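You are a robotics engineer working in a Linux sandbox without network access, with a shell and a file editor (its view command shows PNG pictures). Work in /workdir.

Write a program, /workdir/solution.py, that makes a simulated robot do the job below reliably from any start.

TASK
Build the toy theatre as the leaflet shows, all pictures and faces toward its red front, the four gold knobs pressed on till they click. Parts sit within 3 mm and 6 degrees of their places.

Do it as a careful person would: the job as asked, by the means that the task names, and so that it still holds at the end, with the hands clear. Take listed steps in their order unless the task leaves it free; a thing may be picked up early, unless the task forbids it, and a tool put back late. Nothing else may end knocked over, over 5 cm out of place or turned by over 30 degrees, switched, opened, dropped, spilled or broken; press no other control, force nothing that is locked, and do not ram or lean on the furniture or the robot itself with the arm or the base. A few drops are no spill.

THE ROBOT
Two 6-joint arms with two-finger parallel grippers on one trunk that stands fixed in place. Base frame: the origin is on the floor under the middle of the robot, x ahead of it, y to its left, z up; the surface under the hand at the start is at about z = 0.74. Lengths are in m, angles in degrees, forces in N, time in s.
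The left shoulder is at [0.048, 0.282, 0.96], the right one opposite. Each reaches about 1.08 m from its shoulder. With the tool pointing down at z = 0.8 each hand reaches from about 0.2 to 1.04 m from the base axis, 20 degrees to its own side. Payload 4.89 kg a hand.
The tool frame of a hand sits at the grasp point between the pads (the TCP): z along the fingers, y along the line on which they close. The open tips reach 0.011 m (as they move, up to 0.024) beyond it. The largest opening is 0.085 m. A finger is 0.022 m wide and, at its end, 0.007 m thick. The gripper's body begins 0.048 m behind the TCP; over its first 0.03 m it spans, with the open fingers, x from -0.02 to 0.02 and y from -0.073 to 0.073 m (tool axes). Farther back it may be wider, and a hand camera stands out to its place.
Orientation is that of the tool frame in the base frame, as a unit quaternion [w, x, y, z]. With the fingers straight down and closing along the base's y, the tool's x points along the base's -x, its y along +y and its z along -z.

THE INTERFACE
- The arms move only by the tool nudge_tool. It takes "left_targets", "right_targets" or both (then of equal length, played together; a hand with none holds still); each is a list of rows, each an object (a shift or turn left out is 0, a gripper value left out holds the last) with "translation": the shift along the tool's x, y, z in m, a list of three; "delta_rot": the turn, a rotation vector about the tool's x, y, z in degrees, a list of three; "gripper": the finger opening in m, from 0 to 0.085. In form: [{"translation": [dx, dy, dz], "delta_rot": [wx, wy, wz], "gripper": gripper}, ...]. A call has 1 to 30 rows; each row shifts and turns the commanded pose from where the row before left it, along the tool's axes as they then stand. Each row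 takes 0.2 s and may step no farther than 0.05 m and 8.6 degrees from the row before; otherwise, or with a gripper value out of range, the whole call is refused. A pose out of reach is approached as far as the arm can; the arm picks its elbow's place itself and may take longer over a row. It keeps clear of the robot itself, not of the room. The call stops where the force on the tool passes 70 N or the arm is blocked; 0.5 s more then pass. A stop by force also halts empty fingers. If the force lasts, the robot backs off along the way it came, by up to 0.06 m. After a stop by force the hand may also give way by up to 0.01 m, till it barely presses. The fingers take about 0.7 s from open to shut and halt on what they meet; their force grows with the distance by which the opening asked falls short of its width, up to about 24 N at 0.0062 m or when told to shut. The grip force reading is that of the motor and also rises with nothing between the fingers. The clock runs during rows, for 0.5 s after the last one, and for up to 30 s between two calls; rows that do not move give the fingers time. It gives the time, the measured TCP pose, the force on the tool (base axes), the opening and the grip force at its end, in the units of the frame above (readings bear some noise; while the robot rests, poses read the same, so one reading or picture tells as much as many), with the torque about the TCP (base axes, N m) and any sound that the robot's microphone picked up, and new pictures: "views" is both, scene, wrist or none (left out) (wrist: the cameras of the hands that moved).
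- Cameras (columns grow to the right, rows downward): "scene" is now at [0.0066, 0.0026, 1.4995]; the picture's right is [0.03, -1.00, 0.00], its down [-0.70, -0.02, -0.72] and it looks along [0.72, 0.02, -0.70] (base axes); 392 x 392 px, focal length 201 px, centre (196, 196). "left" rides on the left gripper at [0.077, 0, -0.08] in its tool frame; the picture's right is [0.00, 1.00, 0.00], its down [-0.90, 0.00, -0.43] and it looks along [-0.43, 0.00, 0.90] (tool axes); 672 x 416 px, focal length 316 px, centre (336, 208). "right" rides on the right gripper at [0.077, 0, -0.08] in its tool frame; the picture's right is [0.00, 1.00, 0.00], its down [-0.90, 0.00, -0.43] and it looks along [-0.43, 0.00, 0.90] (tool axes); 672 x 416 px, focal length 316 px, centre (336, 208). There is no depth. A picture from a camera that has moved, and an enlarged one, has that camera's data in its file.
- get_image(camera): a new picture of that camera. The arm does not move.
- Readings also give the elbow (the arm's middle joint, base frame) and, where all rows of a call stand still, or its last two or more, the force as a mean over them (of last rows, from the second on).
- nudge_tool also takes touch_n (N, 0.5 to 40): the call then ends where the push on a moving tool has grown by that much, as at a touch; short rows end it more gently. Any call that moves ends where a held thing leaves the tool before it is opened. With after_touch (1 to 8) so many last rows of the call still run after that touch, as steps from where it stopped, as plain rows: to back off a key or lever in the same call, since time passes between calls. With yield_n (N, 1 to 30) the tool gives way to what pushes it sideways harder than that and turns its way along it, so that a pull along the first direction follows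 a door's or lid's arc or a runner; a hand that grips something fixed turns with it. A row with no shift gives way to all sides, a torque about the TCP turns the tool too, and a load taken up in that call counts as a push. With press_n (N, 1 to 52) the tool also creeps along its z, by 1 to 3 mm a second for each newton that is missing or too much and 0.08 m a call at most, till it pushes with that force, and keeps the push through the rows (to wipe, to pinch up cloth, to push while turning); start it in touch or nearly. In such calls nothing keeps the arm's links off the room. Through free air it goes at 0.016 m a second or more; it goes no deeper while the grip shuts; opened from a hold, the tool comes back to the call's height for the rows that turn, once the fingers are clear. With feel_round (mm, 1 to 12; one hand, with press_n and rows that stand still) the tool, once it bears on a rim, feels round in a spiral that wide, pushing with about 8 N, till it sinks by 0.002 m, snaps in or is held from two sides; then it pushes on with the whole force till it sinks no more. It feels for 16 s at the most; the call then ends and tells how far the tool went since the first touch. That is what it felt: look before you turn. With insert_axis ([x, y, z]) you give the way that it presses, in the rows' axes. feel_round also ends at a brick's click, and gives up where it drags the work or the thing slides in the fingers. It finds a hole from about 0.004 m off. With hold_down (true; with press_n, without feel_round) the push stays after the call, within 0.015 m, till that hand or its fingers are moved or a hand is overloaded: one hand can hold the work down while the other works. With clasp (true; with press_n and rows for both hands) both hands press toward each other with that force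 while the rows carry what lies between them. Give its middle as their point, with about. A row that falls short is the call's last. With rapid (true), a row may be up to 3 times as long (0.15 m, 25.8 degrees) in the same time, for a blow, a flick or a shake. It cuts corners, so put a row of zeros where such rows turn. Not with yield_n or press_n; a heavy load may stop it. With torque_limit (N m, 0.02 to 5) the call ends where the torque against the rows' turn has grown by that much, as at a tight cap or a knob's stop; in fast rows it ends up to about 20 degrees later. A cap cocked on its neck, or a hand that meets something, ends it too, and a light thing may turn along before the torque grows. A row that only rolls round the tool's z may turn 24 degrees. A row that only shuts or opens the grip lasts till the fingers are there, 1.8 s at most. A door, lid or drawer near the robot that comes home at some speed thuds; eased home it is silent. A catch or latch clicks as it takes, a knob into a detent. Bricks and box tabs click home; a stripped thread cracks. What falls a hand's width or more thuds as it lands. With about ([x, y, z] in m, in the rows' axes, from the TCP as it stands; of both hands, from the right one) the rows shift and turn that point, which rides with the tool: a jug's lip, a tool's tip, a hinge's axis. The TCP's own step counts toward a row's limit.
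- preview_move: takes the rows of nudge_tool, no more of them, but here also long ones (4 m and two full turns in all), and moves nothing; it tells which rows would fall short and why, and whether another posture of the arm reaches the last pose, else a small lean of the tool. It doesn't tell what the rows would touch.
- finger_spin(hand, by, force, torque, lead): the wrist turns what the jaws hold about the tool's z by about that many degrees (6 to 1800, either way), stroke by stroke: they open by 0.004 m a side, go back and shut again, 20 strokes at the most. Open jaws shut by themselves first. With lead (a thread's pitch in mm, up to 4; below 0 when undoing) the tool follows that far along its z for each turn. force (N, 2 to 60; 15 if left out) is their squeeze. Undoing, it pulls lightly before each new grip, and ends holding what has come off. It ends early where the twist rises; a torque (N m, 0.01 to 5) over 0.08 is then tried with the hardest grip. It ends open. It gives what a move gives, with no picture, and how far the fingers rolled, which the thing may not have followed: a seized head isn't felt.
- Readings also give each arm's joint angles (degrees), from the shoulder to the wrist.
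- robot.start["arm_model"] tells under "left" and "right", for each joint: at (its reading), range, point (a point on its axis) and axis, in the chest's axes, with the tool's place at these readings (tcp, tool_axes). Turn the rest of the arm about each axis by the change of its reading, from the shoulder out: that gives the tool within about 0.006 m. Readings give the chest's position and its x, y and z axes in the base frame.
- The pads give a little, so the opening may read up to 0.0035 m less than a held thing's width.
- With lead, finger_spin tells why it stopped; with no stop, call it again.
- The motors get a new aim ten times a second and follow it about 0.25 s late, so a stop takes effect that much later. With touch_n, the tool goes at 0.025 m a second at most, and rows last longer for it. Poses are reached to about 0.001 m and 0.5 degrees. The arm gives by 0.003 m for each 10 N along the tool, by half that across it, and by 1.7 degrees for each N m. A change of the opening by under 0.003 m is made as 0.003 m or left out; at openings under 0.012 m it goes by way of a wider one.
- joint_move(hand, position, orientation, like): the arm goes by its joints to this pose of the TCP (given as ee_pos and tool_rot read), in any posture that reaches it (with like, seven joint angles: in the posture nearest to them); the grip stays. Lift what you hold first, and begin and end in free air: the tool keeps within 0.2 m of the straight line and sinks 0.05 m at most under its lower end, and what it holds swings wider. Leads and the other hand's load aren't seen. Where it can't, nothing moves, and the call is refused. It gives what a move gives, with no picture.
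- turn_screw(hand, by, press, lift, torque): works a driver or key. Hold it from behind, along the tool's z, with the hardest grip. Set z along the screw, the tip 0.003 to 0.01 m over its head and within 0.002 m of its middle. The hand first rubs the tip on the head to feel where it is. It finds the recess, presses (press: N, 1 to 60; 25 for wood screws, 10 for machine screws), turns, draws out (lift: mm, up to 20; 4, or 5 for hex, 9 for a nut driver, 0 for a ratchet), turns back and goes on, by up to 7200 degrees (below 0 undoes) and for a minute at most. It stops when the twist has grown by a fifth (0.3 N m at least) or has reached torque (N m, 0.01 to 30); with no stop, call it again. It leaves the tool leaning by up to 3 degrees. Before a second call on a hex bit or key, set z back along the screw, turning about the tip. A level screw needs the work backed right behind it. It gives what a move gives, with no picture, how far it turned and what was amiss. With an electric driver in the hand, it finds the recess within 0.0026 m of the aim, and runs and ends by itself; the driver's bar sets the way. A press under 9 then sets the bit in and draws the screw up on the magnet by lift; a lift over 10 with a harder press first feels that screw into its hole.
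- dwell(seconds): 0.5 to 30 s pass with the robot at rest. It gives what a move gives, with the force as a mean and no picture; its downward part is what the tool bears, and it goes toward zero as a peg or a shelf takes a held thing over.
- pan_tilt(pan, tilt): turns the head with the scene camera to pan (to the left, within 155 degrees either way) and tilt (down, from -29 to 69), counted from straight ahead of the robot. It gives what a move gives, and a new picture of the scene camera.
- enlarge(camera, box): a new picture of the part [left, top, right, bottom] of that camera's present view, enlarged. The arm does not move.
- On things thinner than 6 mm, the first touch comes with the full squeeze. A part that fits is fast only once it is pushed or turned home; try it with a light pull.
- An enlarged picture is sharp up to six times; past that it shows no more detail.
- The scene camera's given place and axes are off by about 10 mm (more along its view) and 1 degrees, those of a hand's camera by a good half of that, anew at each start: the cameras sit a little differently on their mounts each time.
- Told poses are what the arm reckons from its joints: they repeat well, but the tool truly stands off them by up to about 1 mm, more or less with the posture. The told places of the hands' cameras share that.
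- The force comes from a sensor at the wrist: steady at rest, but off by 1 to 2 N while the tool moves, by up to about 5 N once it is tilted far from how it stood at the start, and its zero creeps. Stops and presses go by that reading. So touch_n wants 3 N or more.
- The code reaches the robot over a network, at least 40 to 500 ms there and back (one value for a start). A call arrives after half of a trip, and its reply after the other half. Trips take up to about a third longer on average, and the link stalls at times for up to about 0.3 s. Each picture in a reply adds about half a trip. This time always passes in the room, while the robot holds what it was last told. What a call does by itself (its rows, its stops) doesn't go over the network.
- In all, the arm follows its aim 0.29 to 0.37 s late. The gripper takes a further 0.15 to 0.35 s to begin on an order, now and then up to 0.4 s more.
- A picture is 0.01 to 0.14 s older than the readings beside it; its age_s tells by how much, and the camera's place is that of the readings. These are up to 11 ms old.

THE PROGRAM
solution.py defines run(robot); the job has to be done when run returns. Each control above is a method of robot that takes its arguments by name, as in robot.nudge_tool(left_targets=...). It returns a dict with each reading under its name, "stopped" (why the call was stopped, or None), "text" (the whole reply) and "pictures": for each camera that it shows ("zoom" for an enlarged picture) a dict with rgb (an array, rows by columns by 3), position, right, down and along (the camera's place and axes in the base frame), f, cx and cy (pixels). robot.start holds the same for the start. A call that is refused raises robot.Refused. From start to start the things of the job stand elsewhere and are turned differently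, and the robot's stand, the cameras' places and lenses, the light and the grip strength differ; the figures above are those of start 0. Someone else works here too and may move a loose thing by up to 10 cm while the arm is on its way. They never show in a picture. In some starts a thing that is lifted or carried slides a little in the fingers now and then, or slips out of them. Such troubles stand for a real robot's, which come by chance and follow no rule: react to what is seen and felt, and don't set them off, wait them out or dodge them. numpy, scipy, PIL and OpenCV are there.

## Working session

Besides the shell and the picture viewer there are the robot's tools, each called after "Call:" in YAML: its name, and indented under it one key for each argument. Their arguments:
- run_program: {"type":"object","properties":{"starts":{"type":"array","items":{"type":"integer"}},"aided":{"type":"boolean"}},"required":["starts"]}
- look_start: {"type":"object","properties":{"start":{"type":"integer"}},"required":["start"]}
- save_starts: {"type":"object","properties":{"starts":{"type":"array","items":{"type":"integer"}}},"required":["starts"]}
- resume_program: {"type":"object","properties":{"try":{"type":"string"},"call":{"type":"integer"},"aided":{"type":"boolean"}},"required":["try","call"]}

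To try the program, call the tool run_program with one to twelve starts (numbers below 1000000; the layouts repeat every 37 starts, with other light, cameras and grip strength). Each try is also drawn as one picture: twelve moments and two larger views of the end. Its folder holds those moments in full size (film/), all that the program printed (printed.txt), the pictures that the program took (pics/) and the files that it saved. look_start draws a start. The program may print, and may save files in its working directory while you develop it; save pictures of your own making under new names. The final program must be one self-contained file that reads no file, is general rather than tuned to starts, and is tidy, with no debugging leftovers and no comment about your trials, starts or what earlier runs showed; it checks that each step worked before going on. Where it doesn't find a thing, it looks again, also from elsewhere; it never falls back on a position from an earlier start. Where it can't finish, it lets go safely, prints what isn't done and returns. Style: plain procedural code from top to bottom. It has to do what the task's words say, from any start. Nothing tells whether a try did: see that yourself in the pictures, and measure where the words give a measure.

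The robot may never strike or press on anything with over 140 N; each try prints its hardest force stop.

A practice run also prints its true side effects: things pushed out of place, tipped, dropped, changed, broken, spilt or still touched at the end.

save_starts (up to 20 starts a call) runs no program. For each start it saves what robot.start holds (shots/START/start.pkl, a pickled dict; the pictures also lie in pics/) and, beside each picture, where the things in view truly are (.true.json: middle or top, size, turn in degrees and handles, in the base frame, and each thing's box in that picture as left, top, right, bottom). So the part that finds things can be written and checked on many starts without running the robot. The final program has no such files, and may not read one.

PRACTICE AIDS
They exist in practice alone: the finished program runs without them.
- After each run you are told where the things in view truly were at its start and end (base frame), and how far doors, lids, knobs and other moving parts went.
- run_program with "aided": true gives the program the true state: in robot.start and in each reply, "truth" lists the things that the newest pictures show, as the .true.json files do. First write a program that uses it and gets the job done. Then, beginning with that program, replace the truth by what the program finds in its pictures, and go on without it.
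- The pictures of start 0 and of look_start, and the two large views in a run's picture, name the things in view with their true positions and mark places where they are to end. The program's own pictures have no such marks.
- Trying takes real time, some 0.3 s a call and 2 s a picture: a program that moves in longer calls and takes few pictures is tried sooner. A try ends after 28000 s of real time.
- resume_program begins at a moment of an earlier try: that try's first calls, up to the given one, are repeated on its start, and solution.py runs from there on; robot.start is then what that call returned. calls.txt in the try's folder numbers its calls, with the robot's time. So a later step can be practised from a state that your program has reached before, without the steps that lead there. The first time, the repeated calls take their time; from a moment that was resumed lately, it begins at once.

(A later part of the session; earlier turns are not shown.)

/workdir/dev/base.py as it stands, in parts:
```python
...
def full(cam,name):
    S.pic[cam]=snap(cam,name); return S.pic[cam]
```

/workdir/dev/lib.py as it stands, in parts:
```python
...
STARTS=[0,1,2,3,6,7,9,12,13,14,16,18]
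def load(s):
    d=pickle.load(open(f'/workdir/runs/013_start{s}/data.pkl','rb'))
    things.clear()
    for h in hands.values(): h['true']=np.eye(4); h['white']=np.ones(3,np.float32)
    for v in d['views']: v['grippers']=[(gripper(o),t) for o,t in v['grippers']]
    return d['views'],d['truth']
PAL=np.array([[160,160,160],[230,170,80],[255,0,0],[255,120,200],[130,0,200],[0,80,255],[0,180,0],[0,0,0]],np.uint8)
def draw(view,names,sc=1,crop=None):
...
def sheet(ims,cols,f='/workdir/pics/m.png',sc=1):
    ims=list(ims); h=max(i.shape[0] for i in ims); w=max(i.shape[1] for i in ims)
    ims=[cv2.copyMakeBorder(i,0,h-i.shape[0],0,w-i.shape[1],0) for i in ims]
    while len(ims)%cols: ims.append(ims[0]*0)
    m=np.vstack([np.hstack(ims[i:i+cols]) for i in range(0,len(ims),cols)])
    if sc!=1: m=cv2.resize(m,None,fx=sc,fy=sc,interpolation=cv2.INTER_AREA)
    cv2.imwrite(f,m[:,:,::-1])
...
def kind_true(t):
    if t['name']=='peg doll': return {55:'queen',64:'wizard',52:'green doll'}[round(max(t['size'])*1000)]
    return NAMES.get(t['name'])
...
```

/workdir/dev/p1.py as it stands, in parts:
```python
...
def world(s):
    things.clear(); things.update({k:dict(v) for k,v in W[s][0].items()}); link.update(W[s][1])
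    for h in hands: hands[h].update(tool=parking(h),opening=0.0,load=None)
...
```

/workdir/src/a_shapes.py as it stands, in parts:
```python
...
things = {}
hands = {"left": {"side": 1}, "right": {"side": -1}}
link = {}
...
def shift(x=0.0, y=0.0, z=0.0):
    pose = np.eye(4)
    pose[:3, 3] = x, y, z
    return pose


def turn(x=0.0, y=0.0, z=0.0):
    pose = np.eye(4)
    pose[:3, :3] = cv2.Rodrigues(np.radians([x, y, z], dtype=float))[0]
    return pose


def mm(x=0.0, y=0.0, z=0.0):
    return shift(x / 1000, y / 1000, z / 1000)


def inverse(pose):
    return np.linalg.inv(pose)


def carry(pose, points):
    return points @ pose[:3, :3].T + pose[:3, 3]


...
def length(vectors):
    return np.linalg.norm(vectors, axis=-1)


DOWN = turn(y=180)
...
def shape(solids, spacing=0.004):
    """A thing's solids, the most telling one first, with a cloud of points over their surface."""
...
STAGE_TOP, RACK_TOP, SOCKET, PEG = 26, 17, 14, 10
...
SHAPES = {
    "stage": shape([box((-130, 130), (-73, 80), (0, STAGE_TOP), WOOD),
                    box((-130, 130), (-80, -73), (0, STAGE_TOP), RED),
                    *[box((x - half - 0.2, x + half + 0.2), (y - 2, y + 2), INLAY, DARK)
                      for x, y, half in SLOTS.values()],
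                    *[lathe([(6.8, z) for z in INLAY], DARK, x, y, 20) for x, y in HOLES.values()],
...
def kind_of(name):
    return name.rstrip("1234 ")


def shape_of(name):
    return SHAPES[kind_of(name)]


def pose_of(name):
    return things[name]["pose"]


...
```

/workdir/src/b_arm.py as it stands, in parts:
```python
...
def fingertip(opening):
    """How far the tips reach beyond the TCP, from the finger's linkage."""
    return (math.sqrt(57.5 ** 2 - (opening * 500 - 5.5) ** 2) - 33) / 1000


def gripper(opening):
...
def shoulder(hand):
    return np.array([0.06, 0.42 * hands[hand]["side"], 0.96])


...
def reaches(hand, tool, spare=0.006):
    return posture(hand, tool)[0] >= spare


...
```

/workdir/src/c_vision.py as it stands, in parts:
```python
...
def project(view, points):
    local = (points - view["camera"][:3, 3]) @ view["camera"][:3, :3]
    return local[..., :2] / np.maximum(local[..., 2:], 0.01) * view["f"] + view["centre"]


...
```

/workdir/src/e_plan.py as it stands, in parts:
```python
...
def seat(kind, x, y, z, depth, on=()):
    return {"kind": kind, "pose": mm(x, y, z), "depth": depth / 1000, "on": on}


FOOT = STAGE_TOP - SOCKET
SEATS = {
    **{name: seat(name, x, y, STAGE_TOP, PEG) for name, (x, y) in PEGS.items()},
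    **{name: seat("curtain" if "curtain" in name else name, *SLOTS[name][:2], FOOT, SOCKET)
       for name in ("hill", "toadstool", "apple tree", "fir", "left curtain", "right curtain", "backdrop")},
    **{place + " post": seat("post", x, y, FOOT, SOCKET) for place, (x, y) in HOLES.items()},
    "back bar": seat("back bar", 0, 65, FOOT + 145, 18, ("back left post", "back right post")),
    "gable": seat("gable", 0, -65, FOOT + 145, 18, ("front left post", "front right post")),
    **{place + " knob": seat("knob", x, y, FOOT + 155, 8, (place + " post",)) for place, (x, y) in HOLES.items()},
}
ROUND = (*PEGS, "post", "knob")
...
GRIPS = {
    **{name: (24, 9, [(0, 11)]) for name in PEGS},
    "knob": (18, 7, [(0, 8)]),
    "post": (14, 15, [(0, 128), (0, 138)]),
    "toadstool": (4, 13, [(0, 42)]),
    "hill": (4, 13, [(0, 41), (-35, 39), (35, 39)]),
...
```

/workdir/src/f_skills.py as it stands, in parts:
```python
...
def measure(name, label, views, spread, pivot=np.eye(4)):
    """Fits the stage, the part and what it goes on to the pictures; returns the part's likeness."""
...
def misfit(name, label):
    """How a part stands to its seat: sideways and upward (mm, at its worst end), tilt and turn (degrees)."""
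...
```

View /workdir/pics/m.png

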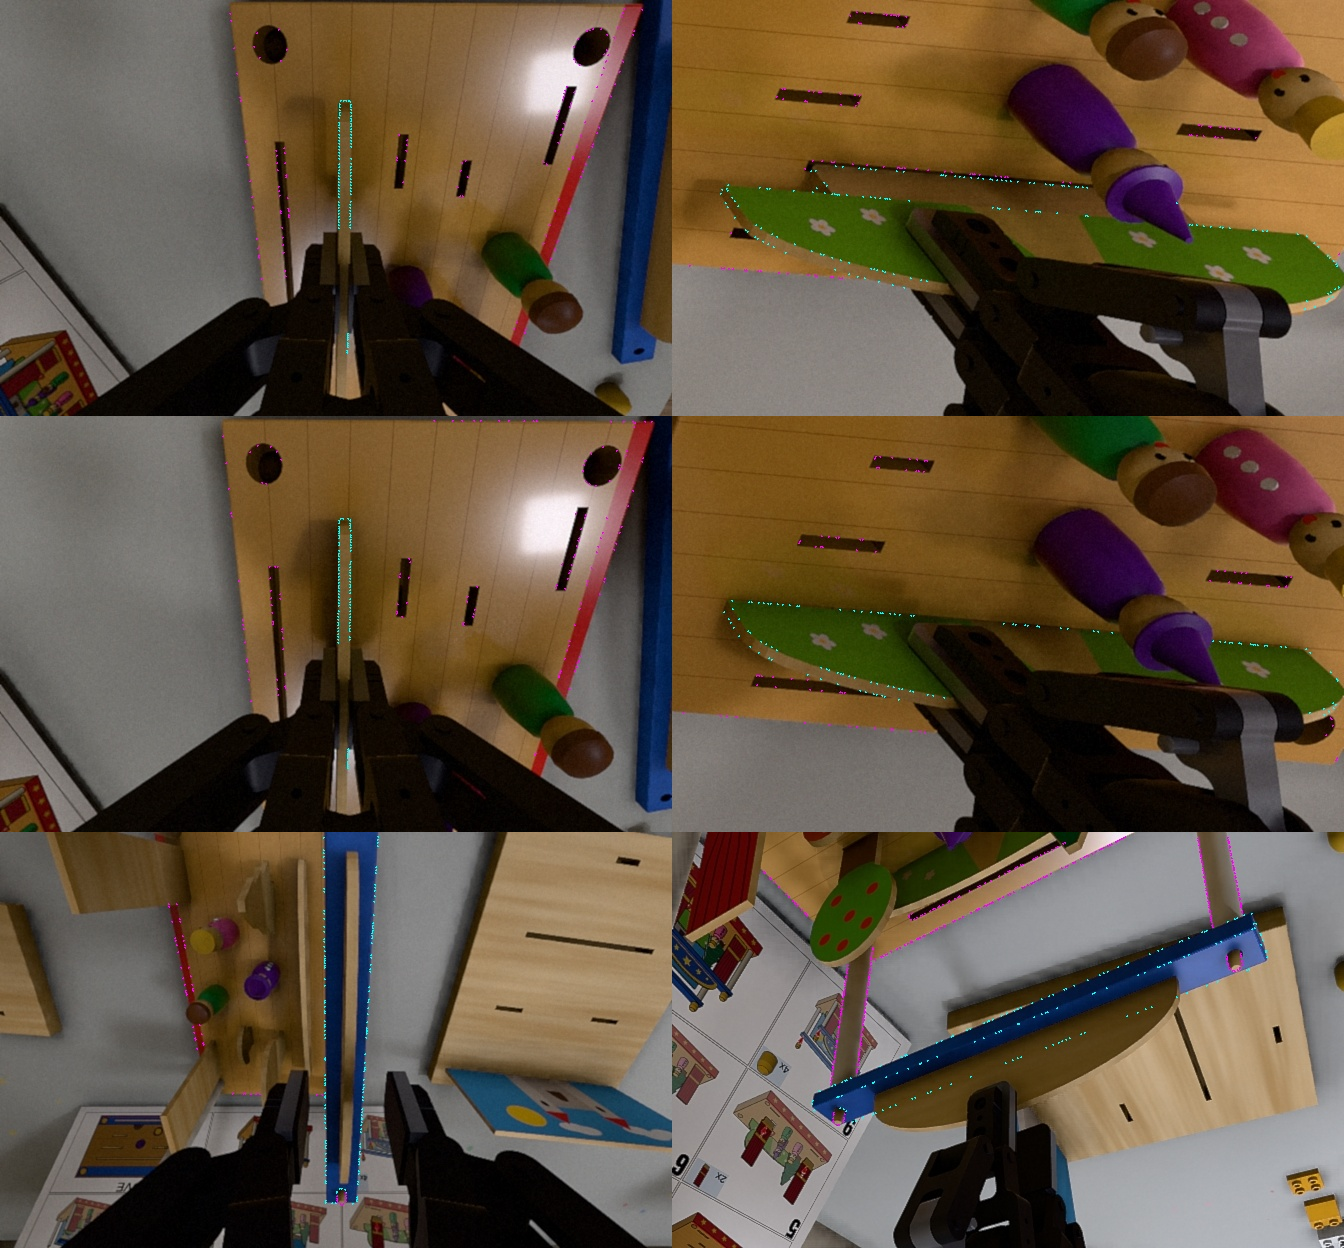

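```bash
cd /workdir; python3 - <<'E'
import re
p='src/e_plan.py'; s=open(p).read()
s=s.replace('FOOT = STAGE_TOP - SOCKET\n','FOOT, POST_FOOT = STAGE_TOP - SOCKET, 6\n')
s=s.replace('seat("post", x, y, FOOT, SOCKET)','seat("post", x, y, POST_FOOT, STAGE_TOP - POST_FOOT)')
s=s.replace('FOOT + 145','POST_FOOT + 145').replace('FOOT + 155','POST_FOOT + 155')
open(p,'w').write(s)
E
awk '/== back left knob/,/zzz/' runs/014_start13/log.txt | cut -c1-140 | sed 's/stopped in row//; s/ stage.*//' | head -20; ls runs/014_start13/s*.pkl | tail -6; tail -3 runs/014_start13/calls.txt; grep -n "" runs/014_start13/calls.txt | sed -n '495,530p' | paste -sd'|'
```

```text
[525 901] == back left knob
[525 901]  plan knob 1 left lean 0 worth 0.94
[528 911]   look 0.93 [0.5, 0.1, 0.0] [0.0, 0.0, 0.0]
[531 918]   grip 17.6 [-1.0, 0.2, 0.2]
[538 932]   meas 0.88 off [0.4, 0.1, 23.3] [-2.0, 0.3, -0.0] chg [-1.0, 0.8, 0.7] [-0.6, -1.9, 0.1]
[541 935]   meas 0.85 off [0.8, -2.0, 11.6] [-8.2, -2.3, 0.0] chg [1.8, 0.1, 0.5] [0.3, -8.4, -0.1]
[546 940]   meas 0.84 off [-0.1, -0.1, 11.8] [-0.2, -0.2, 0.0] chg [-0.2, -0.3, 0.4] [0.1, -0.4, 0.1]
[550 945]   meas 0.91 off [-0.2, -2.4, -1.0] [0.3, 0.1, 0.0] chg [0.2, -0.3, -0.4] [-0.1, 0.5, 0.1]
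[551 950]    stop:  11 (left hand): the force [] [0.6686, 0.0257, 0.9283] [-0.3, 0.2, 4.5]
[552 952]    stop:  10 (left hand): the force [] [0.6687, 0.0262, 0.9283] [-0.1, 0.0, 2.9]
[553 955]    stop:  10 (left hand): the force [] [0.6686, 0.026, 0.9282] [-0.1, 0.3, 3.3]
[557 959]   meas 0.91 off [-0.4, -2.8, -4.2] [-1.2, -0.4, 0.0] chg [-1.0, 0.3, -4.2] [0.0, -1.1, 0.1]
[557 959] !! check_seated the knob 1 does not sit right
[559 964] == back right knob
[559 964]  plan knob 3 left lean 12 worth 0.82
[561 972]   look 0.96 [-0.4, -1.9, 0.0] [0.0, 0.0, 0.0]
[564 980]   grip 18.1 [-0.6, 0.8, 0.3]
[570 990]   meas 0.77 off [0.1, -0.3, 22.1] [0.8, -0.5, 0.0] chg [0.2, 0.7, 0.5] [0.6, -0.4, 0.2]
[573 992]   meas 0.87 off [0.2, -0.1, 10.4] [0.5, 1.0, -0.0] chg [-0.1, -0.1, -0.7] [0.2, 1.2, 0.2]
[578 999]   meas 0.83 off [0.7, 0.1, -1.1] [-0.3, -0.9, -0.0] chg [-0.1, 0.1, -0.7] [0.2, -1.0, 0.1]
runs/014_start13/s0472.pkl
runs/014_start13/s0497.pkl
runs/014_start13/s0525.pkl
runs/014_start13/s0559.pkl
runs/014_start13/s0585.pkl
runs/014_start13/s0593.pkl
623 1100.8 s enlarge
624 1102.8 s nudge_tool
625 1104.9 s nudge_tool
495:495 851.1 s nudge_tool|496:496 851.4 s get_image|497:497 851.9 s enlarge|498:498 854.2 s nudge_tool|499:499 858.8 s nudge_tool|500:500 859.1 s get_image|501:501 860.5 s nudge_tool|502:502 861.6 s nudge_tool|503:503 862.7 s nudge_tool|504:504 866.2 s nudge_tool|505:505 868.0 s nudge_tool|506:506 870.2 s nudge_tool|507:507 871.6 s nudge_tool|508:508 876.9 s nudge_tool|509:509 878.0 s nudge_tool|510:510 878.5 s get_image|511:511 878.9 s enlarge|512:512 880.8 s nudge_tool|513:513 881.1 s get_image|514:514 881.6 s enlarge|515:515 883.4 s nudge_tool|516:516 884.6 s nudge_tool|517:517 890.0 s nudge_tool|518:518 890.3 s get_image|519:519 890.8 s enlarge|520:520 893.4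 s nudge_tool|521:521 895.9 s nudge_tool|522:522 896.2 s get_image|523:523 896.7 s enlarge|524:524 898.8 s nudge_tool|525:525 901.0 s nudge_tool|526:526 907.4 s nudge_tool|527:527 910.7 s nudge_tool|528:528 911.0 s get_image|529:529 912.3 s nudge_tool|530:530 916.5 s nudge_tool
```

```bash
cd /workdir; cat > solution.py <<'E'
import numpy as np
def run(robot):
    def show(tag,r):
        print(tag, r["time_s"], r["left_ee_pos"], r["left_contact_force"], r["stopped"], "|", [l for l in r["text"].splitlines() if not l.startswith(("left_","right_","chest","head","time_s"))], [k for k in r if not k.startswith(("left_","right_"))] if tag=="open" else "")
    go=lambda rows,**k: robot.nudge_tool(left_targets=rows,**k)
    show("open",go([{"gripper":0.028}]))
    go([{"translation":[0,0,-0.006]}]*5)
    go([{"gripper":0}])
    show("touch",go([{"translation":[0,0,0.001]}]*30,touch_n=5))
    for n in (10,18,26,34,42,52):
        show(f"press {n}",go([{}]*8,press_n=n))
    show("up",go([{"translation":[0,0,-0.006]}]*5))
    robot.enlarge(camera="right",box=[168,104,504,312])
E
```

```text
(no output)
```

Call:
resume_program:
  try: "runs/014_start13"
  call: 553

```text
start 13: the program ran to its end; ended at 982 s after 12 calls; force stops 0; side effects: none; picture: runs/015_start13/film.png
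truly, at the start (base frame, m): theatre stage middle [0.787, -0.027, 0.758], turned 4.0 degrees; toadstool flat middle [0.678, 0.251, 0.774], turned -84.0 degrees; hill flat middle [0.743, 0.258, 0.773], turned -84.0 degrees; fir tree flat middle [0.805, 0.315, 0.801], turned -84.0 degrees; apple tree flat middle [0.815, 0.216, 0.8], turned -84.0 degrees; castle backdrop middle [0.884, 0.273, 0.808], turned -84.0 degrees; curtain flat middle [0.844, -0.216, 0.812], turned -77.0 degrees; curtain flat middle [0.867, -0.313, 0.812], turned -77.0 degrees; peg doll middle [0.583, -0.29, 0.767], turned 75.0 degrees; peg doll middle [0.736, -0.47, 0.772], turned -121.0 degrees; peg doll middle [0.686, -0.493, 0.766], turned -11.0 degrees; theatre post middle [0.757, -0.211, 0.827], turned -77.0 degrees; theatre post middle [0.769, -0.26, 0.827], turned -77.0 degrees; theatre post middle [0.78, -0.308, 0.827], turned -77.0 degrees; theatre post middle [0.792, -0.357, 0.827], turned -77.0 degrees; star gable middle [0.601, -0.033, 0.766], turned -89.0 degrees
truly, at the end (base frame, m): theatre stage middle [0.787, -0.027, 0.758], turned 4.0 degrees; toadstool flat middle [0.847, -0.047, 0.78], turned 4.0 degrees; hill flat middle [0.785, 0.007, 0.779], turned 4.0 degrees; fir tree flat middle [0.72, -0.025, 0.807], turned 5.0 degrees; apple tree flat middle [0.852, -0.016, 0.806], turned 4.0 degrees; castle backdrop middle [0.783, 0.033, 0.814], turned 4.0 degrees; curtain flat middle [0.709, -0.096, 0.818], turned 4.0 degrees; curtain flat middle [0.873, -0.084, 0.818], turned 4.0 degrees; peg doll middle [0.749, -0.065, 0.793], turned 90.0 degrees; peg doll middle [0.783, -0.029, 0.798], turned -152.0 degrees; peg doll middle [0.808, -0.078, 0.792], turned -38.0 degrees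; theatre post middle [0.897, 0.045, 0.827], turned -1.0 degrees; theatre post middle [0.906, -0.085, 0.827], turned -75.0 degrees; theatre post middle [0.676, -0.1, 0.827], turned -31.0 degrees; theatre post middle [0.668, 0.03, 0.827], turned -74.0 degrees; star gable middle [0.791, -0.093, 0.917], turned 4.0 degrees
open 956.7 [0.668, 0.0267, 0.9267] [-0.6, -0.2, 2.5] None | ["left joints allow a turn about the tool's z of: [130.0, -220.0]"] ['stopped', 'text', 'time_s', "left joints allow a turn about the tool's z of", 'chest position', 'chest axes', 'head pan, tilt', 'pictures']
touch 964.1 [0.6691, 0.0238, 0.9464] [-0.7, 0.7, 1.0] stopped in row 14 (left hand): the force on the tool changed by as much as was asked; the commanded pose now lies on the row's line, as far along as the tool got | ["left joints allow a turn about the tool's z of: [130.0, -220.0]", "stopped in row 14 (left hand): the force on the tool changed by as much as was asked; the commanded pose now lies on the row's line, as far along as the tool got"] 
press 10 966.6 [0.6694, 0.0239, 0.9456] [-0.8, 0.0, 10.2] None | ["left joints allow a turn about the tool's z of: [130.0, -220.0]"] 
press 18 969.1 [0.6694, 0.0247, 0.9441] [-0.8, 0.2, 17.8] None | ["left joints allow a turn about the tool's z of: [130.0, -220.0]", 'heard: snap'] 
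press 26 971.7 [0.6697, 0.0252, 0.9441] [-0.1, -0.1, 26.9] None | ["left joints allow a turn about the tool's z of: [130.0, -220.0]"] 
press 34 974.2 [0.6699, 0.025, 0.944] [-0.3, 0.2, 34.4] None | ["left joints allow a turn about the tool's z of: [130.0, -220.0]"] 
press 42 976.8 [0.6696, 0.0261, 0.9438] [-0.2, 0.5, 42.5] None | ["left joints allow a turn about the tool's z of: [120.0, -220.0]"] 
press 52 979.2 [0.6701, 0.0265, 0.9437] [-0.3, 0.2, 54.0] None | ["left joints allow a turn about the tool's z of: [120.0, -220.0]"] 
up 981.2 [0.6691, 0.023, 0.9454] [-0.4, 0.3, 0.1] None | ["left joints allow a turn about the tool's z of: [130.0, -220.0]"]
```

```bash
cd /workdir; cat dev/p1.py; cat dev/v10.py | head -30; time python3 dev/p1.py 2>&1 | cut -c1-330
```

```text
from lib import *
W=pickle.load(open('world13.pkl','rb'))
def world(s):
    things.clear(); things.update({k:dict(v) for k,v in W[s][0].items()}); link.update(W[s][1])
    for h in hands: hands[h].update(tool=parking(h),opening=0.0,load=None)
if __name__=='__main__':
  for s in map(int,sys.argv[1:]) if sys.argv[1:] else STARTS:
    world(s); o=f'{s:2d} x{pose_of("stage")[0,3]:.2f} '; t=time.time()
    for label,S in SEATS.items():
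        p=plan_seat(label); short=''.join(w[0] for w in label.split()) if ' ' in label else label[:3]
        if p: n=p['name']; o+=f"{short}:{p['hand'][0]}{tilt(p['hold']@DOWN):.0f}/{p['worth']*10:.0f} "
        else:
            o+=f'{short}:XXX '; n=next((n for n in things if kind_of(n)==S['kind'] and not things[n].get('seat')),None)
        if n: things[n].update(pose=seat_pose(label),on='stage',seat=label)
    print(o,'t%.0f'%(time.time()-t),flush=True)
from lib import *
out={}
for s in map(int,sys.argv[1:]) if sys.argv[1:] else STARTS:
    V,T=loadcal(s); t=time.time()
    from_truth(T); TR={k:v['pose'] for k,v in things.items()}; P=pose_of('stage'); things.clear(); things['stage']={'pose':P}
    link['table']=find_table(V); things['other work']={'pose':link['table']}
    link["walls"] = [inverse(link["table"])[axis] * -1 + [0, 0, 0, far] for axis, far in ((0, 0.02), (1, 0.72))]
    miss=[n for n in SEARCHES if n not in things and not find_standing(n,V)]
    fv=face_gable(V)
    err={n:round(length(pose_of(n)[:2,3]-TR[n][:2,3])*1000) for n in TR if n in things and kind_of(n) not in('knob','post','curtain')}
    print(s,miss,{k:v for k,v in err.items() if v>3},'gable %.0f %.0f'%(fv,wrap(heading(pose_of('gable'))-heading(TR['gable']))),'t%.0f'%(time.time()-t))
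    out[s]=({k:dict(v) for k,v in things.items()},dict(link))
if not sys.argv[1:]: pickle.dump(out,open('world13.pkl','wb'))
Traceback (most recent call last):
  File "/workdir/dev/p1.py", line 2, in <module>
    W=pickle.load(open('world13.pkl','rb'))
                  ~~~~^^^^^^^^^^^^^^^^^^^^
FileNotFoundError: [Errno 2] No such file or directory: 'world13.pkl'
real	0m1.359s
user	0m1.043s
sys	0m0.147s
```

```bash
cd /workdir/dev; cat > w1.py <<'E'
from p1 import *
ims=[]
for s in STARTS:
    world(s); im=np.full((400,440,3),255,np.uint8)
    px=lambda p:(np.stack([220-p[...,1]*330,400-(p[...,0]-0.15)*330],-1)*8).astype(np.int32)
    for h in hands: 
        pts=[]
        for a in np.radians(np.arange(-100,100,4)):
            r=1.2
            while r>0.3 and not reaches(h,shift(*(shoulder(h)[:2]+r*np.array([math.cos(a),math.sin(a)])),0.93)@turn(z=math.degrees(a))@DOWN): r-=0.005
            pts.append(shoulder(h)[:2]+r*np.array([math.cos(a),math.sin(a)]))
        cv2.polylines(im,[px(np.array(pts))],False,(255,150,150),1,cv2.LINE_AA,3)
    cv2.polylines(im,[px(carry(link['table'],np.array([[-1.2,0,0],[0,0,0],[0,.7,0],[-1.2,.7,0]])))],False,(0,0,0),1,cv2.LINE_AA,3)
    for n in things:
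        if n=='other work': continue
        for so in shape_of(n)['solids'][::-1 if n=='leaflet' else 1]:
            cv2.fillConvexPoly(im,cv2.convexHull(px(carry(pose_of(n),so['corners']))),PAL[so['colours'].max() if n!='knob' else 1].tolist(),cv2.LINE_AA,3)
    cv2.putText(im,str(s),(5,395),0,.7,(0,0,0),2); ims.append(im)
sheet(ims,4,sc=0.85)
E
python3 w1.py; time python3 p1.py 2>&1 | cut -c1-330
```

```text
 0 x0.71 gd:r0/10 wiz:r12/10 que:r12/9 hil:l0/5 toa:l12/9 at:l0/10 fir:l0/10 lc:r0/10 rc:r0/10 bac:l0/10 blp:r12/6 brp:r0/6 flp:r0/7 frp:r0/7 bb:r0/10 gab:l0/10 blk:l0/7 brk:r0/7 flk:l0/7 frk:l0/7  t38
 1 x0.80 gd:l0/10 wiz:r0/10 que:r12/10 hil:l0/5 toa:l0/6 at:l12/9 fir:l0/10 lc:r0/10 rc:r12/9 bac:l0/10 blp:r0/6 brp:r24/3 flp:r0/7 frp:r12/6 bb:r12/9 gab:r0/10 blk:l0/8 brk:l12/6 flk:l0/6 frk:r12/6  t36
 2 x0.89 gd:r24/6 wiz:r24/9 que:r24/1 hil:l0/5 toa:l12/9 at:l0/10 fir:l24/8 lc:XXX rc:XXX bac:XXX blp:r0/6 brp:r24/3 flp:r35/-3 frp:l45/2 bb:r12/8 gab:XXX blk:r0/7 brk:l0/7 flk:r35/4 frk:l24/6  t27
 3 x0.84 gd:r12/9 wiz:r12/9 que:r12/6 hil:l0/5 toa:l12/9 at:l0/10 fir:l24/8 lc:r35/6 rc:r0/9 bac:XXX blp:r24/5 brp:r0/6 flp:r35/2 frp:r0/7 bb:r0/10 gab:l0/9 blk:r24/6 brk:l0/8 flk:l24/4 frk:l0/8  t24
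 6 x0.55 gd:r12/9 wiz:r24/9 que:r12/9 hil:l0/5 toa:l12/9 at:l0/10 fir:l0/10 lc:r0/10 rc:r0/10 bac:l0/10 blp:r0/6 brp:r0/6 flp:r0/7 frp:r0/7 bb:l0/10 gab:l0/10 blk:l0/7 brk:l12/7 flk:l12/7 frk:r12/7  t25
 7 x0.89 gd:r24/7 wiz:XXX que:r24/0 hil:l0/5 toa:l12/9 at:l0/9 fir:l24/7 lc:XXX rc:XXX bac:XXX blp:r0/6 brp:r24/4 flp:l45/-6 frp:l45/2 bb:r24/8 gab:l45/4 blk:r12/5 brk:l0/7 flk:r35/3 frk:l12/6  t32
 9 x0.57 gd:l12/10 wiz:l0/10 que:r12/9 hil:l0/5 toa:l0/8 at:l0/10 fir:l0/10 lc:r0/10 rc:r0/10 bac:l0/10 blp:r0/6 brp:r0/6 flp:r0/7 frp:r0/7 bb:r0/10 gab:l0/10 blk:r0/7 brk:r12/7 flk:r12/7 frk:r12/7  t26
12 x0.85 gd:r0/10 wiz:l0/10 que:XXX hil:r45/1 toa:l12/9 at:l0/8 fir:l12/7 lc:r24/7 rc:r0/8 bac:XXX blp:l35/1 brp:r0/6 flp:r24/5 frp:r0/7 bb:r24/8 gab:l0/10 blk:l24/6 brk:r12/7 flk:l0/6 frk:l0/7  t24
13 x0.79 gd:r12/10 wiz:r0/10 que:r12/10 hil:l0/5 toa:l12/5 at:l12/9 fir:l0/10 lc:r0/10 rc:r12/9 bac:l0/10 blp:r0/6 brp:r24/5 flp:r0/7 frp:r12/7 bb:r0/10 gab:r0/10 blk:l0/8 brk:l12/7 flk:l0/7 frk:r12/7  t30
14 x0.78 gd:l0/10 wiz:r0/10 que:r24/8 hil:r12/4 toa:r12/9 at:l24/8 fir:l0/10 lc:r0/10 rc:r0/10 bac:l24/8 blp:r12/6 brp:r0/6 flp:r0/7 frp:r0/7 bb:r0/10 gab:l0/10 blk:l12/7 brk:r0/7 flk:l0/7 frk:r0/7  t30
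16 x0.88 gd:r12/10 wiz:r24/1 que:l12/9 hil:l12/3 toa:XXX at:l35/6 fir:l0/9 lc:XXX rc:XXX bac:XXX blp:r0/6 brp:r35/-0 flp:r0/7 frp:r24/5 bb:r24/8 gab:r12/9 blk:l0/8 brk:r45/3 flk:l12/5 frk:r24/4  t32
18 x0.89 gd:l0/10 wiz:l12/10 que:r55/-7 hil:l0/4 toa:l12/9 at:l0/10 fir:l24/7 lc:r45/-3 rc:r12/9 bac:XXX blp:r35/2 brp:r0/6 flp:l45/2 frp:r12/7 bb:r12/9 gab:l12/0 blk:r35/4 brk:l0/8 flk:l35/4 frk:l12/7  t30
real	5m54.719s
user	5m47.922s
sys	0m6.586s
```

View /workdir/pics/m.png

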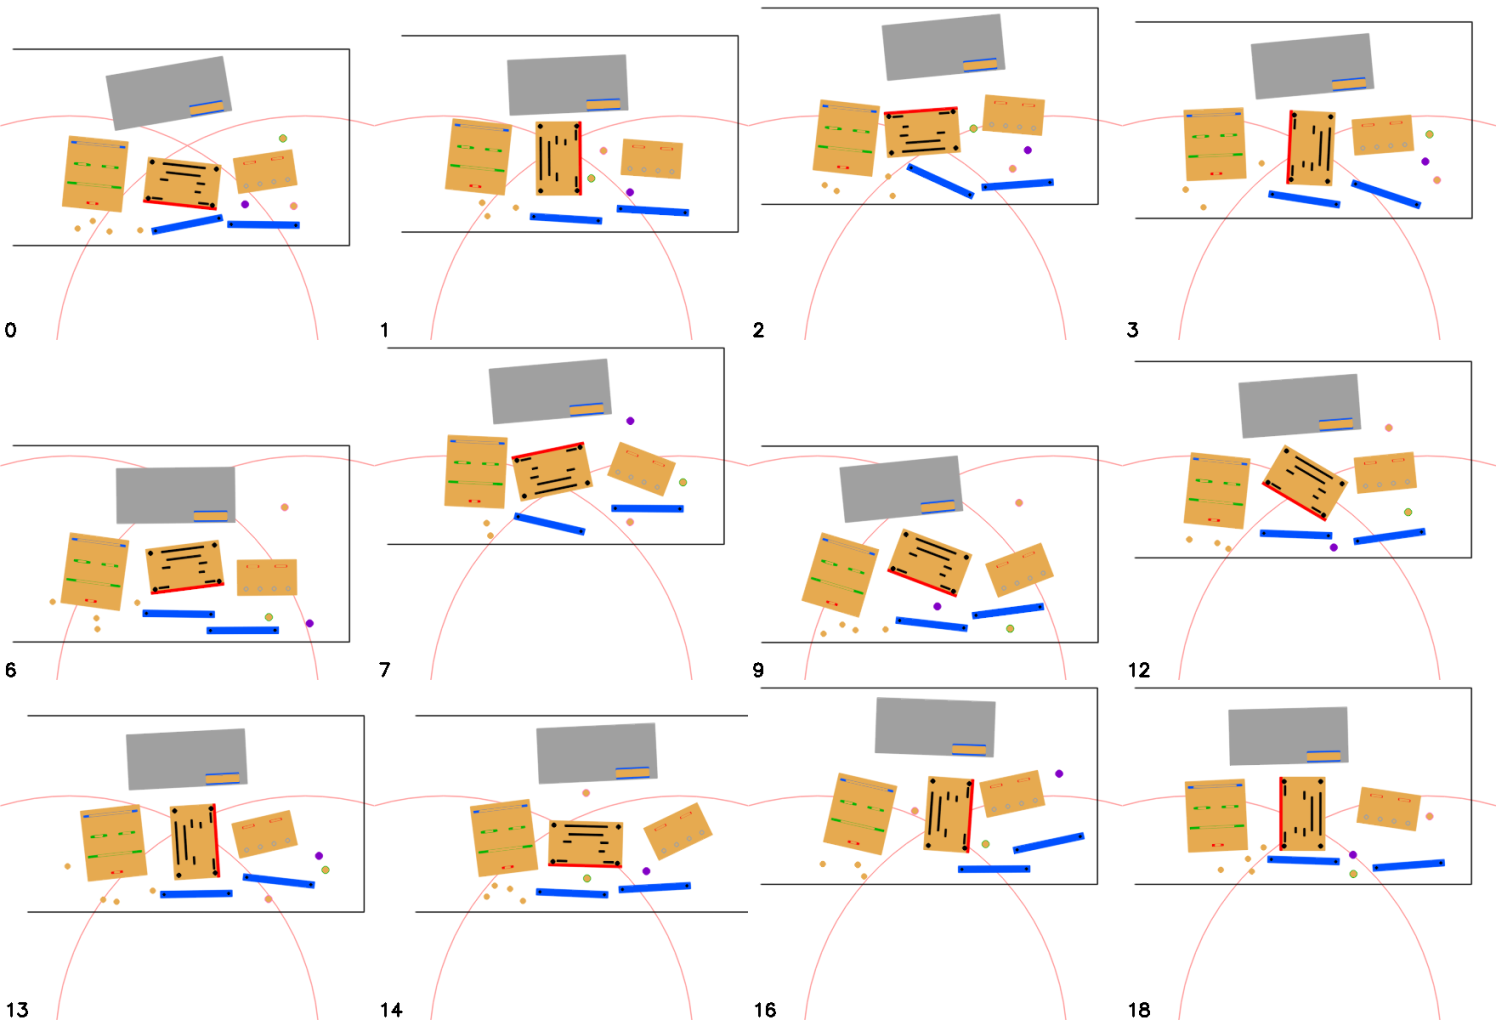

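```bash
cd /workdir/dev; ls ../shots | paste -sd' '; cat > r1.py <<'E'
from lib import *
import json
for s in range(20):
    T={}
    for f in glob.glob(f'../shots/{s}/pics/*.true.json'):
        d=json.load(open(f)); d=d if isinstance(d,list) else d.get('things',d)
        for t in d: T[t['name'],tuple(np.round(t['centre'],2))]=t
    o=f'{s:2d} '
    for t in T.values():
        k=kind_true(t)
        if k=='stage': o+='stage %.2f %.2f %4.0f | '%(*t['centre'][:2],t['yaw'])
        if k in('backdrop','curtain'):
            P=shift(*t['centre'])@turn(z=t['yaw'])@shift(*-SHAPES[k]['middle']); hand='left' if k=='backdrop' else 'right'
            r=[]
            for rise in (0.035,0.06):
              for d in range(0,150,2):
                if any(reaches(hand,shift(z=rise)@P@mm(x,-d,GRIPS[k][2][0][1])@turn(z=sp)@turn(y=l)@DOWN@shift(z=0.015-fingertip(0.004)),0.006) for sp in (0,180) for l in (0,12,-12) for x in ((0,-30,30) if k=='backdrop' else (0,))): break
              r.append(d)
            o+='%s %.2f %.2f %4.0f need %s | '%(k[:4],*t['centre'][:2],t['yaw'],r)
    print(o)
E
python3 r1.py
```

```text
0 1 10 11 12 13 14 15 16 17 18 19 2 3 4 5 6 7 8 9
 0 stage 0.71 0.02  -96 | back 0.84 0.32  -96 need [0, 0] | curt 0.79 -0.22  -81 need [0, 0] | curt 0.80 -0.32  -81 need [0, 0] | 
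 1 stage 0.80 0.01    0 | back 0.91 0.28  -96 need [0, 0] | curt 0.84 -0.28  -94 need [0, 0] | curt 0.84 -0.38  -94 need [0, 0] | 
 2 stage 0.89 0.05   94 | back 0.97 0.30  -97 need [20, 26] | curt 1.00 -0.23  -95 need [48, 54] | curt 0.99 -0.33  -95 need [30, 36] | 
 3 stage 0.83 -0.01  177 | back 0.95 0.34  -87 need [0, 0] | curt 0.92 -0.21  -85 need [0, 0] | curt 0.93 -0.31  -85 need [0, 0] | 
 4 stage 0.77 0.03  -91 | back 0.85 0.34  -96 need [0, 0] | curt 0.86 -0.23  -92 need [0, 0] | curt 0.86 -0.33  -92 need [0, 0] | 
 5 stage 0.70 0.05  -91 | back 0.82 0.30  -90 need [0, 0] | curt 0.80 -0.22 -116 need [0, 0] | curt 0.76 -0.31 -116 need [0, 0] | 
 6 stage 0.55 0.01  -83 | back 0.64 0.32  -97 need [0, 0] | curt 0.56 -0.23  -90 need [0, 0] | curt 0.56 -0.33  -90 need [0, 0] | 
 7 stage 0.89 0.03  102 | back 0.99 0.30  -93 need [40, 46] | curt 0.96 -0.25 -110 need [0, 0] | curt 0.93 -0.35 -110 need [0, 0] | 
 8 stage 0.80 0.02  -81 | back 0.93 0.30  -96 need [0, 0] | curt 0.97 -0.22  -88 need [22, 28] | curt 0.97 -0.32  -88 need [16, 22] | 
 9 stage 0.57 0.02 -111 | back 0.62 0.31 -107 need [0, 0] | curt 0.56 -0.24  -69 need [0, 0] | curt 0.60 -0.33  -69 need [0, 0] | 
10 stage 0.85 0.07    4 | back 0.93 0.33 -104 need [0, 0] | curt 0.92 -0.28 -110 need [0, 0] | curt 0.88 -0.38 -110 need [0, 0] | 
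11 stage 0.85 0.01  175 | back 0.95 0.26 -102 need [0, 6] | curt 0.82 -0.25  -88 need [0, 0] | curt 0.83 -0.35  -88 need [0, 0] | 
12 stage 0.85 0.01 -121 | back 0.93 0.32  -96 need [0, 0] | curt 0.93 -0.22  -84 need [0, 0] | curt 0.94 -0.32  -84 need [0, 0] | 
13 stage 0.79 -0.03    4 | back 0.88 0.27  -84 need [0, 0] | curt 0.84 -0.22  -77 need [0, 0] | curt 0.87 -0.31  -77 need [0, 0] | 
14 stage 0.78 -0.09  -92 | back 0.90 0.22  -83 need [0, 0] | curt 0.84 -0.35  -64 need [0, 0] | curt 0.88 -0.44  -64 need [0, 0] | 
15 stage 0.74 0.08 -180 | back 0.85 0.31  -97 need [0, 0] | curt 0.84 -0.23 -120 need [0, 0] | curt 0.79 -0.32 -120 need [0, 0] | 
16 stage 0.88 -0.05   -4 | back 0.98 0.24 -103 need [40, 46] | curt 0.99 -0.22  -78 need [54, 60] | curt 1.01 -0.32  -78 need [52, 58] | 
17 stage 0.77 0.02 -142 | back 0.90 0.32  -96 need [0, 0] | curt 0.91 -0.23  -94 need [0, 0] | curt 0.91 -0.33  -94 need [0, 0] | 
18 stage 0.89 0.02 -180 | back 0.98 0.34  -87 need [18, 24] | curt 0.95 -0.24  -99 need [0, 2] | curt 0.94 -0.34  -99 need [0, 0] | 
19 stage 0.78 -0.03 -101 | back 0.86 0.28  -93 need [0, 0] | curt 0.87 -0.30  -92 need [0, 0] | curt 0.86 -0.40  -92 need [0, 0] | 
```

```bash
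cd /workdir/dev; cat >> lib.py <<'E'
def loadm(f):
    d=pickle.load(open(f,'rb')); things.clear(); things.update(d['things']); link.update(d['link'])
    for h in hands: hands[h].update(d['hands'][h])
    for v in d.get('views',[]): v['grippers']=[(gripper(o),t) for o,t in v['grippers']]
    return d.get('views'),d.get('args')
def F(x,d=1): return ' '.join(f'{v:5.{d}f}' for v in np.ravel(x))
E
cat > h1.py <<'E'
from lib import *
for s in (0,1,9,13):
    last={}
    for f in sorted(glob.glob(f'../runs/014_start{s}/m*.pkl')):
        V,(name,label,spread,pivot)=loadm(f); h=V[0]['hand']
        if hands[h]['load']==name: last.setdefault((h,label),[]).append(hands[h]['hold'])
    for h in hands:
        o=f'{s} {h}: '
        for (hh,label),H in last.items():
            if hh!=h or SEATS[label]['kind'] in ROUND: continue
            H=H[min(2,len(H)-1)]; n=H[:3,1]*np.sign(H[1,1]); y=(H[:3,3]-[0,0,.012])@n
            o+=f'{label[:6]} y{y*1000:4.1f} rx{np.degrees(n[2]):4.1f} rz{-np.degrees(n[0]):4.1f} | '
        print(o)
E
python3 h1.py
```

```text
0 left: hill y-0.6 rx-0.9 rz-0.4 | toadst y-0.7 rx 0.1 rz-0.4 | apple  y-1.1 rx 0.1 rz-0.3 | fir y-1.1 rx-0.3 rz 0.6 | 
0 right: left c y 1.1 rx-0.1 rz-0.1 | right  y 1.1 rx 0.1 rz-0.1 | 
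1 left: hill y 0.4 rx-0.1 rz 0.2 | toadst y 0.1 rx 0.2 rz-0.3 | apple  y-0.5 rx 0.1 rz-0.2 | fir y-0.8 rx-0.6 rz 1.0 | back b y-0.5 rx 0.7 rz-0.1 | 
1 right: left c y-0.5 rx 0.0 rz 0.1 | right  y-0.1 rx-0.2 rz-0.1 | 
9 left: hill y-1.6 rx 0.8 rz 0.3 | toadst y-1.7 rx-0.3 rz 0.5 | apple  y-1.2 rx 0.1 rz 0.2 | fir y-1.3 rx-0.2 rz-0.3 | 
9 right: left c y-1.3 rx 0.2 rz-0.2 | right  y-1.3 rx 0.3 rz-0.1 | 
13 left: hill y 2.0 rx 0.8 rz 0.2 | toadst y-0.2 rx 0.4 rz 0.2 | apple  y 0.2 rx 0.0 rz-0.2 | fir y-0.1 rx-0.6 rz 0.5 | backdr y-0.1 rx 0.1 rz-0.2 | 
13 right: left c y-0.5 rx-0.3 rz 0.1 | right  y-0.1 rx-0.1 rz 0.2 | back b y-0.3 rx-0.5 rz-0.0 | gable y-0.3 rx-0.9 rz-0.4 | 
```

```bash
cd /workdir/dev; cat > o1.py <<'E'
from lib import *
best={}
for s in (0,1,9,13):
    fs=sorted(glob.glob(f'../runs/014_start{s}/m*.pkl'))
    for f in fs:
        V,(name,label,spread,pivot)=loadm(f); k=kind_of(name)
        if k in('post','back bar'): continue
        for v in V[1:]:
            e=carry(inverse(pose_of(name)),v['camera'][:3,3])-shape_of(name)['middle']; e/=length(e)
            q=(abs(e[1]) if k not in ROUND else 1-e[2])+0.001*(hands[V[0]['hand']]['load'] is not None)
            q+=0.3*(np.abs(misfit(name,label)[1]-17)<3)
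            if q>best.get(k,(0,))[0]: best[k]=(q,f)
ims={}
for k,(q,f) in best.items():
    V,(name,label,spread,pivot)=loadm(f); measure(name,label,V,spread,pivot); v=V[1]; P=pose_of(name)
    e=carry(inverse(P),v['camera'][:3,3])
    if k in ROUND: ims[k]=draw(v,[name],3,(330,480)); continue
    c=shape_of(name)['corners']*1000; sc=3.4 if c[:,0].max()>60 else 3.4
    xs=np.arange(c[:,0].min()-5,c[:,0].max()+5,1/sc); zs=np.arange(c[:,2].max()+5,-5,-1/sc)
    G=np.stack(np.meshgrid(xs,[2*np.sign(e[1])],zs,indexing='ij'),-1)[:,0].transpose(1,0,2)/1000
    im=cv2.remap(v['image'],project(v,carry(P,G)).astype(np.float32),None,cv2.INTER_CUBIC); im=(255*(im/255.)**.7).astype(np.uint8)
    for so in shape_of(name)['solids']:
        for p in so['corners']*1000: cv2.circle(im,(int((p[0]-xs[0])*sc*16),int((zs[0]-p[2])*sc*16)),20,(0,255,255),-1,cv2.LINE_AA,4)
    ims[k]=im; print(k,f,F(e/length(e),2))
def row(ks):
    h=max(ims[k].shape[0] for k in ks); r=np.hstack([cv2.copyMakeBorder(ims[k],0,h-ims[k].shape[0],0,4,0) for k in ks]); return r
sheet([row(['hill','toadstool','fir','apple tree','curtain']),row(['knob','wizard','queen','green doll'])],1)
E
python3 o1.py
```

```text
hill ../runs/014_start13/m0186.pkl -0.06 -0.77  0.64
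toadstool ../runs/014_start13/m0236.pkl -0.06 -0.76  0.64
apple tree ../runs/014_start13/m0261.pkl -0.07 -0.79  0.61
fir ../runs/014_start13/m0284.pkl  0.23 -0.76  0.60
curtain ../runs/014_start13/m0335.pkl  0.07  0.73  0.68
backdrop ../runs/014_start13/m0359.pkl -0.64 -0.49  0.59
gable ../runs/014_start13/m0523.pkl -0.30  0.77  0.56
```

View /workdir/pics/m.png

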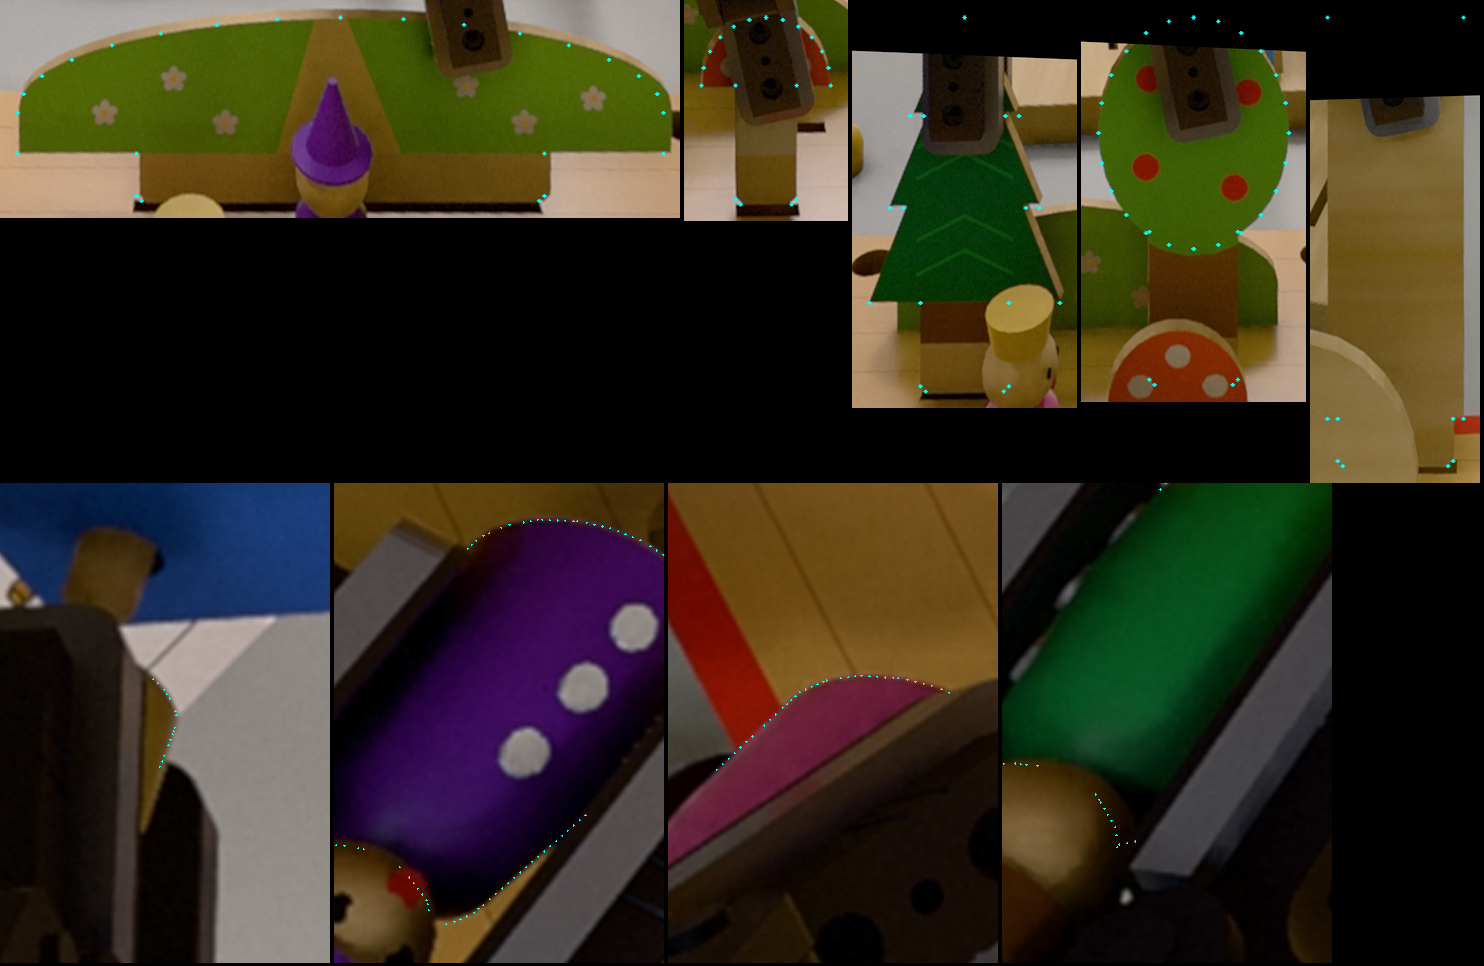

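```bash
cd /workdir/dev; awk '/== backdrop/,/== back left post/' ../runs/014_start13/log.txt | cut -c1-120; cat > r2.py <<'E'
from lib import *
import json
o=''
for s in range(20):
    T={}
    for f in glob.glob(f'../shots/{s}/pics/*.true.json'):
        d=json.load(open(f)); d=d if isinstance(d,list) else d.get('things',d)
        for t in d: T[kind_true(t)]=t
    P=shift(*T['hill']['centre'])@turn(z=T['hill']['yaw'])
    o+=f'{s}:'+','.join('%.1f'%(1000*carry(inverse(P),np.array(T[k]['centre']))[1]) for k in('backdrop','fir','apple tree') if k in T)+'  '
print(o); print(T['backdrop'])
E
python3 r2.py
```

```text
[342 571] == backdrop
[342 571]  plan backdrop left lean 0 worth 0.97
[345 577]   look 0.91 [0.4, 0.4, 0.0] [3.6, -0.1, -0.1]
[348 584]   grip 4.1 [-1.6, 0.0, 1.1]
[355 598]   meas 0.87 off [-0.6, 0.2, 26.3] [-0.2, 0.2, 0.2] chg [-0.3, -0.2, -2.5] [-0.1, 0.2, 0.0] stage [0.7, -0.3, -
[359 602]   meas 0.84 off [-0.3, 0.3, 17.2] [-0.1, 0.3, 0.2] chg [-0.4, 0.1, -0.0] [0.0, 0.0, 0.0] stage [-0.1, -0.1, 0.
[362 608]   meas 0.89 off [-0.3, 0.0, 0.6] [-0.1, 0.1, 0.2] chg [0.4, 0.1, -0.2] [0.0, -0.1, 0.0] stage [0.1, 0.1, -0.0]
[366 613]   meas 0.86 off [-0.6, 0.7, 1.0] [3.5, -0.1, 0.0] chg [-0.6, 0.7, 1.0] [3.6, -0.1, -0.0] stage [-0.1, 0.1, 0.1
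[366 613] == back left post
0:142.8,68.1,67.6  1:141.9,67.2,66.6  2:142.0,67.3,66.6  3:142.2,67.7,67.4  4:141.7,67.1,67.5  5:142.0,68.0,67.0  6:142.1,67.5,66.6  7:142.1,67.4,67.7  8:142.8,68.2,67.6  9:142.0,67.4,67.7  10:142.1,67.0,67.2  11:142.2,67.3,66.9  12:141.9,68.2,66.6  13:141.8,67.6,67.2  14:142.0,67.6,67.3  15:142.3,68.6,67.7  16:141.9,67.6,67.0  17:141.8,68.2,67.6  18:142.1,68.7,67.4  19:142.2,68.4,67.7  
{'name': 'castle backdrop', 'centre': [0.858, 0.28, 0.808], 'size': [0.19, 0.004, 0.124], 'yaw': -93.0, 'tilt': 3, 'foot_top_z': [0.746, 0.87], 'box': [327, 305, 450, 375]}
```

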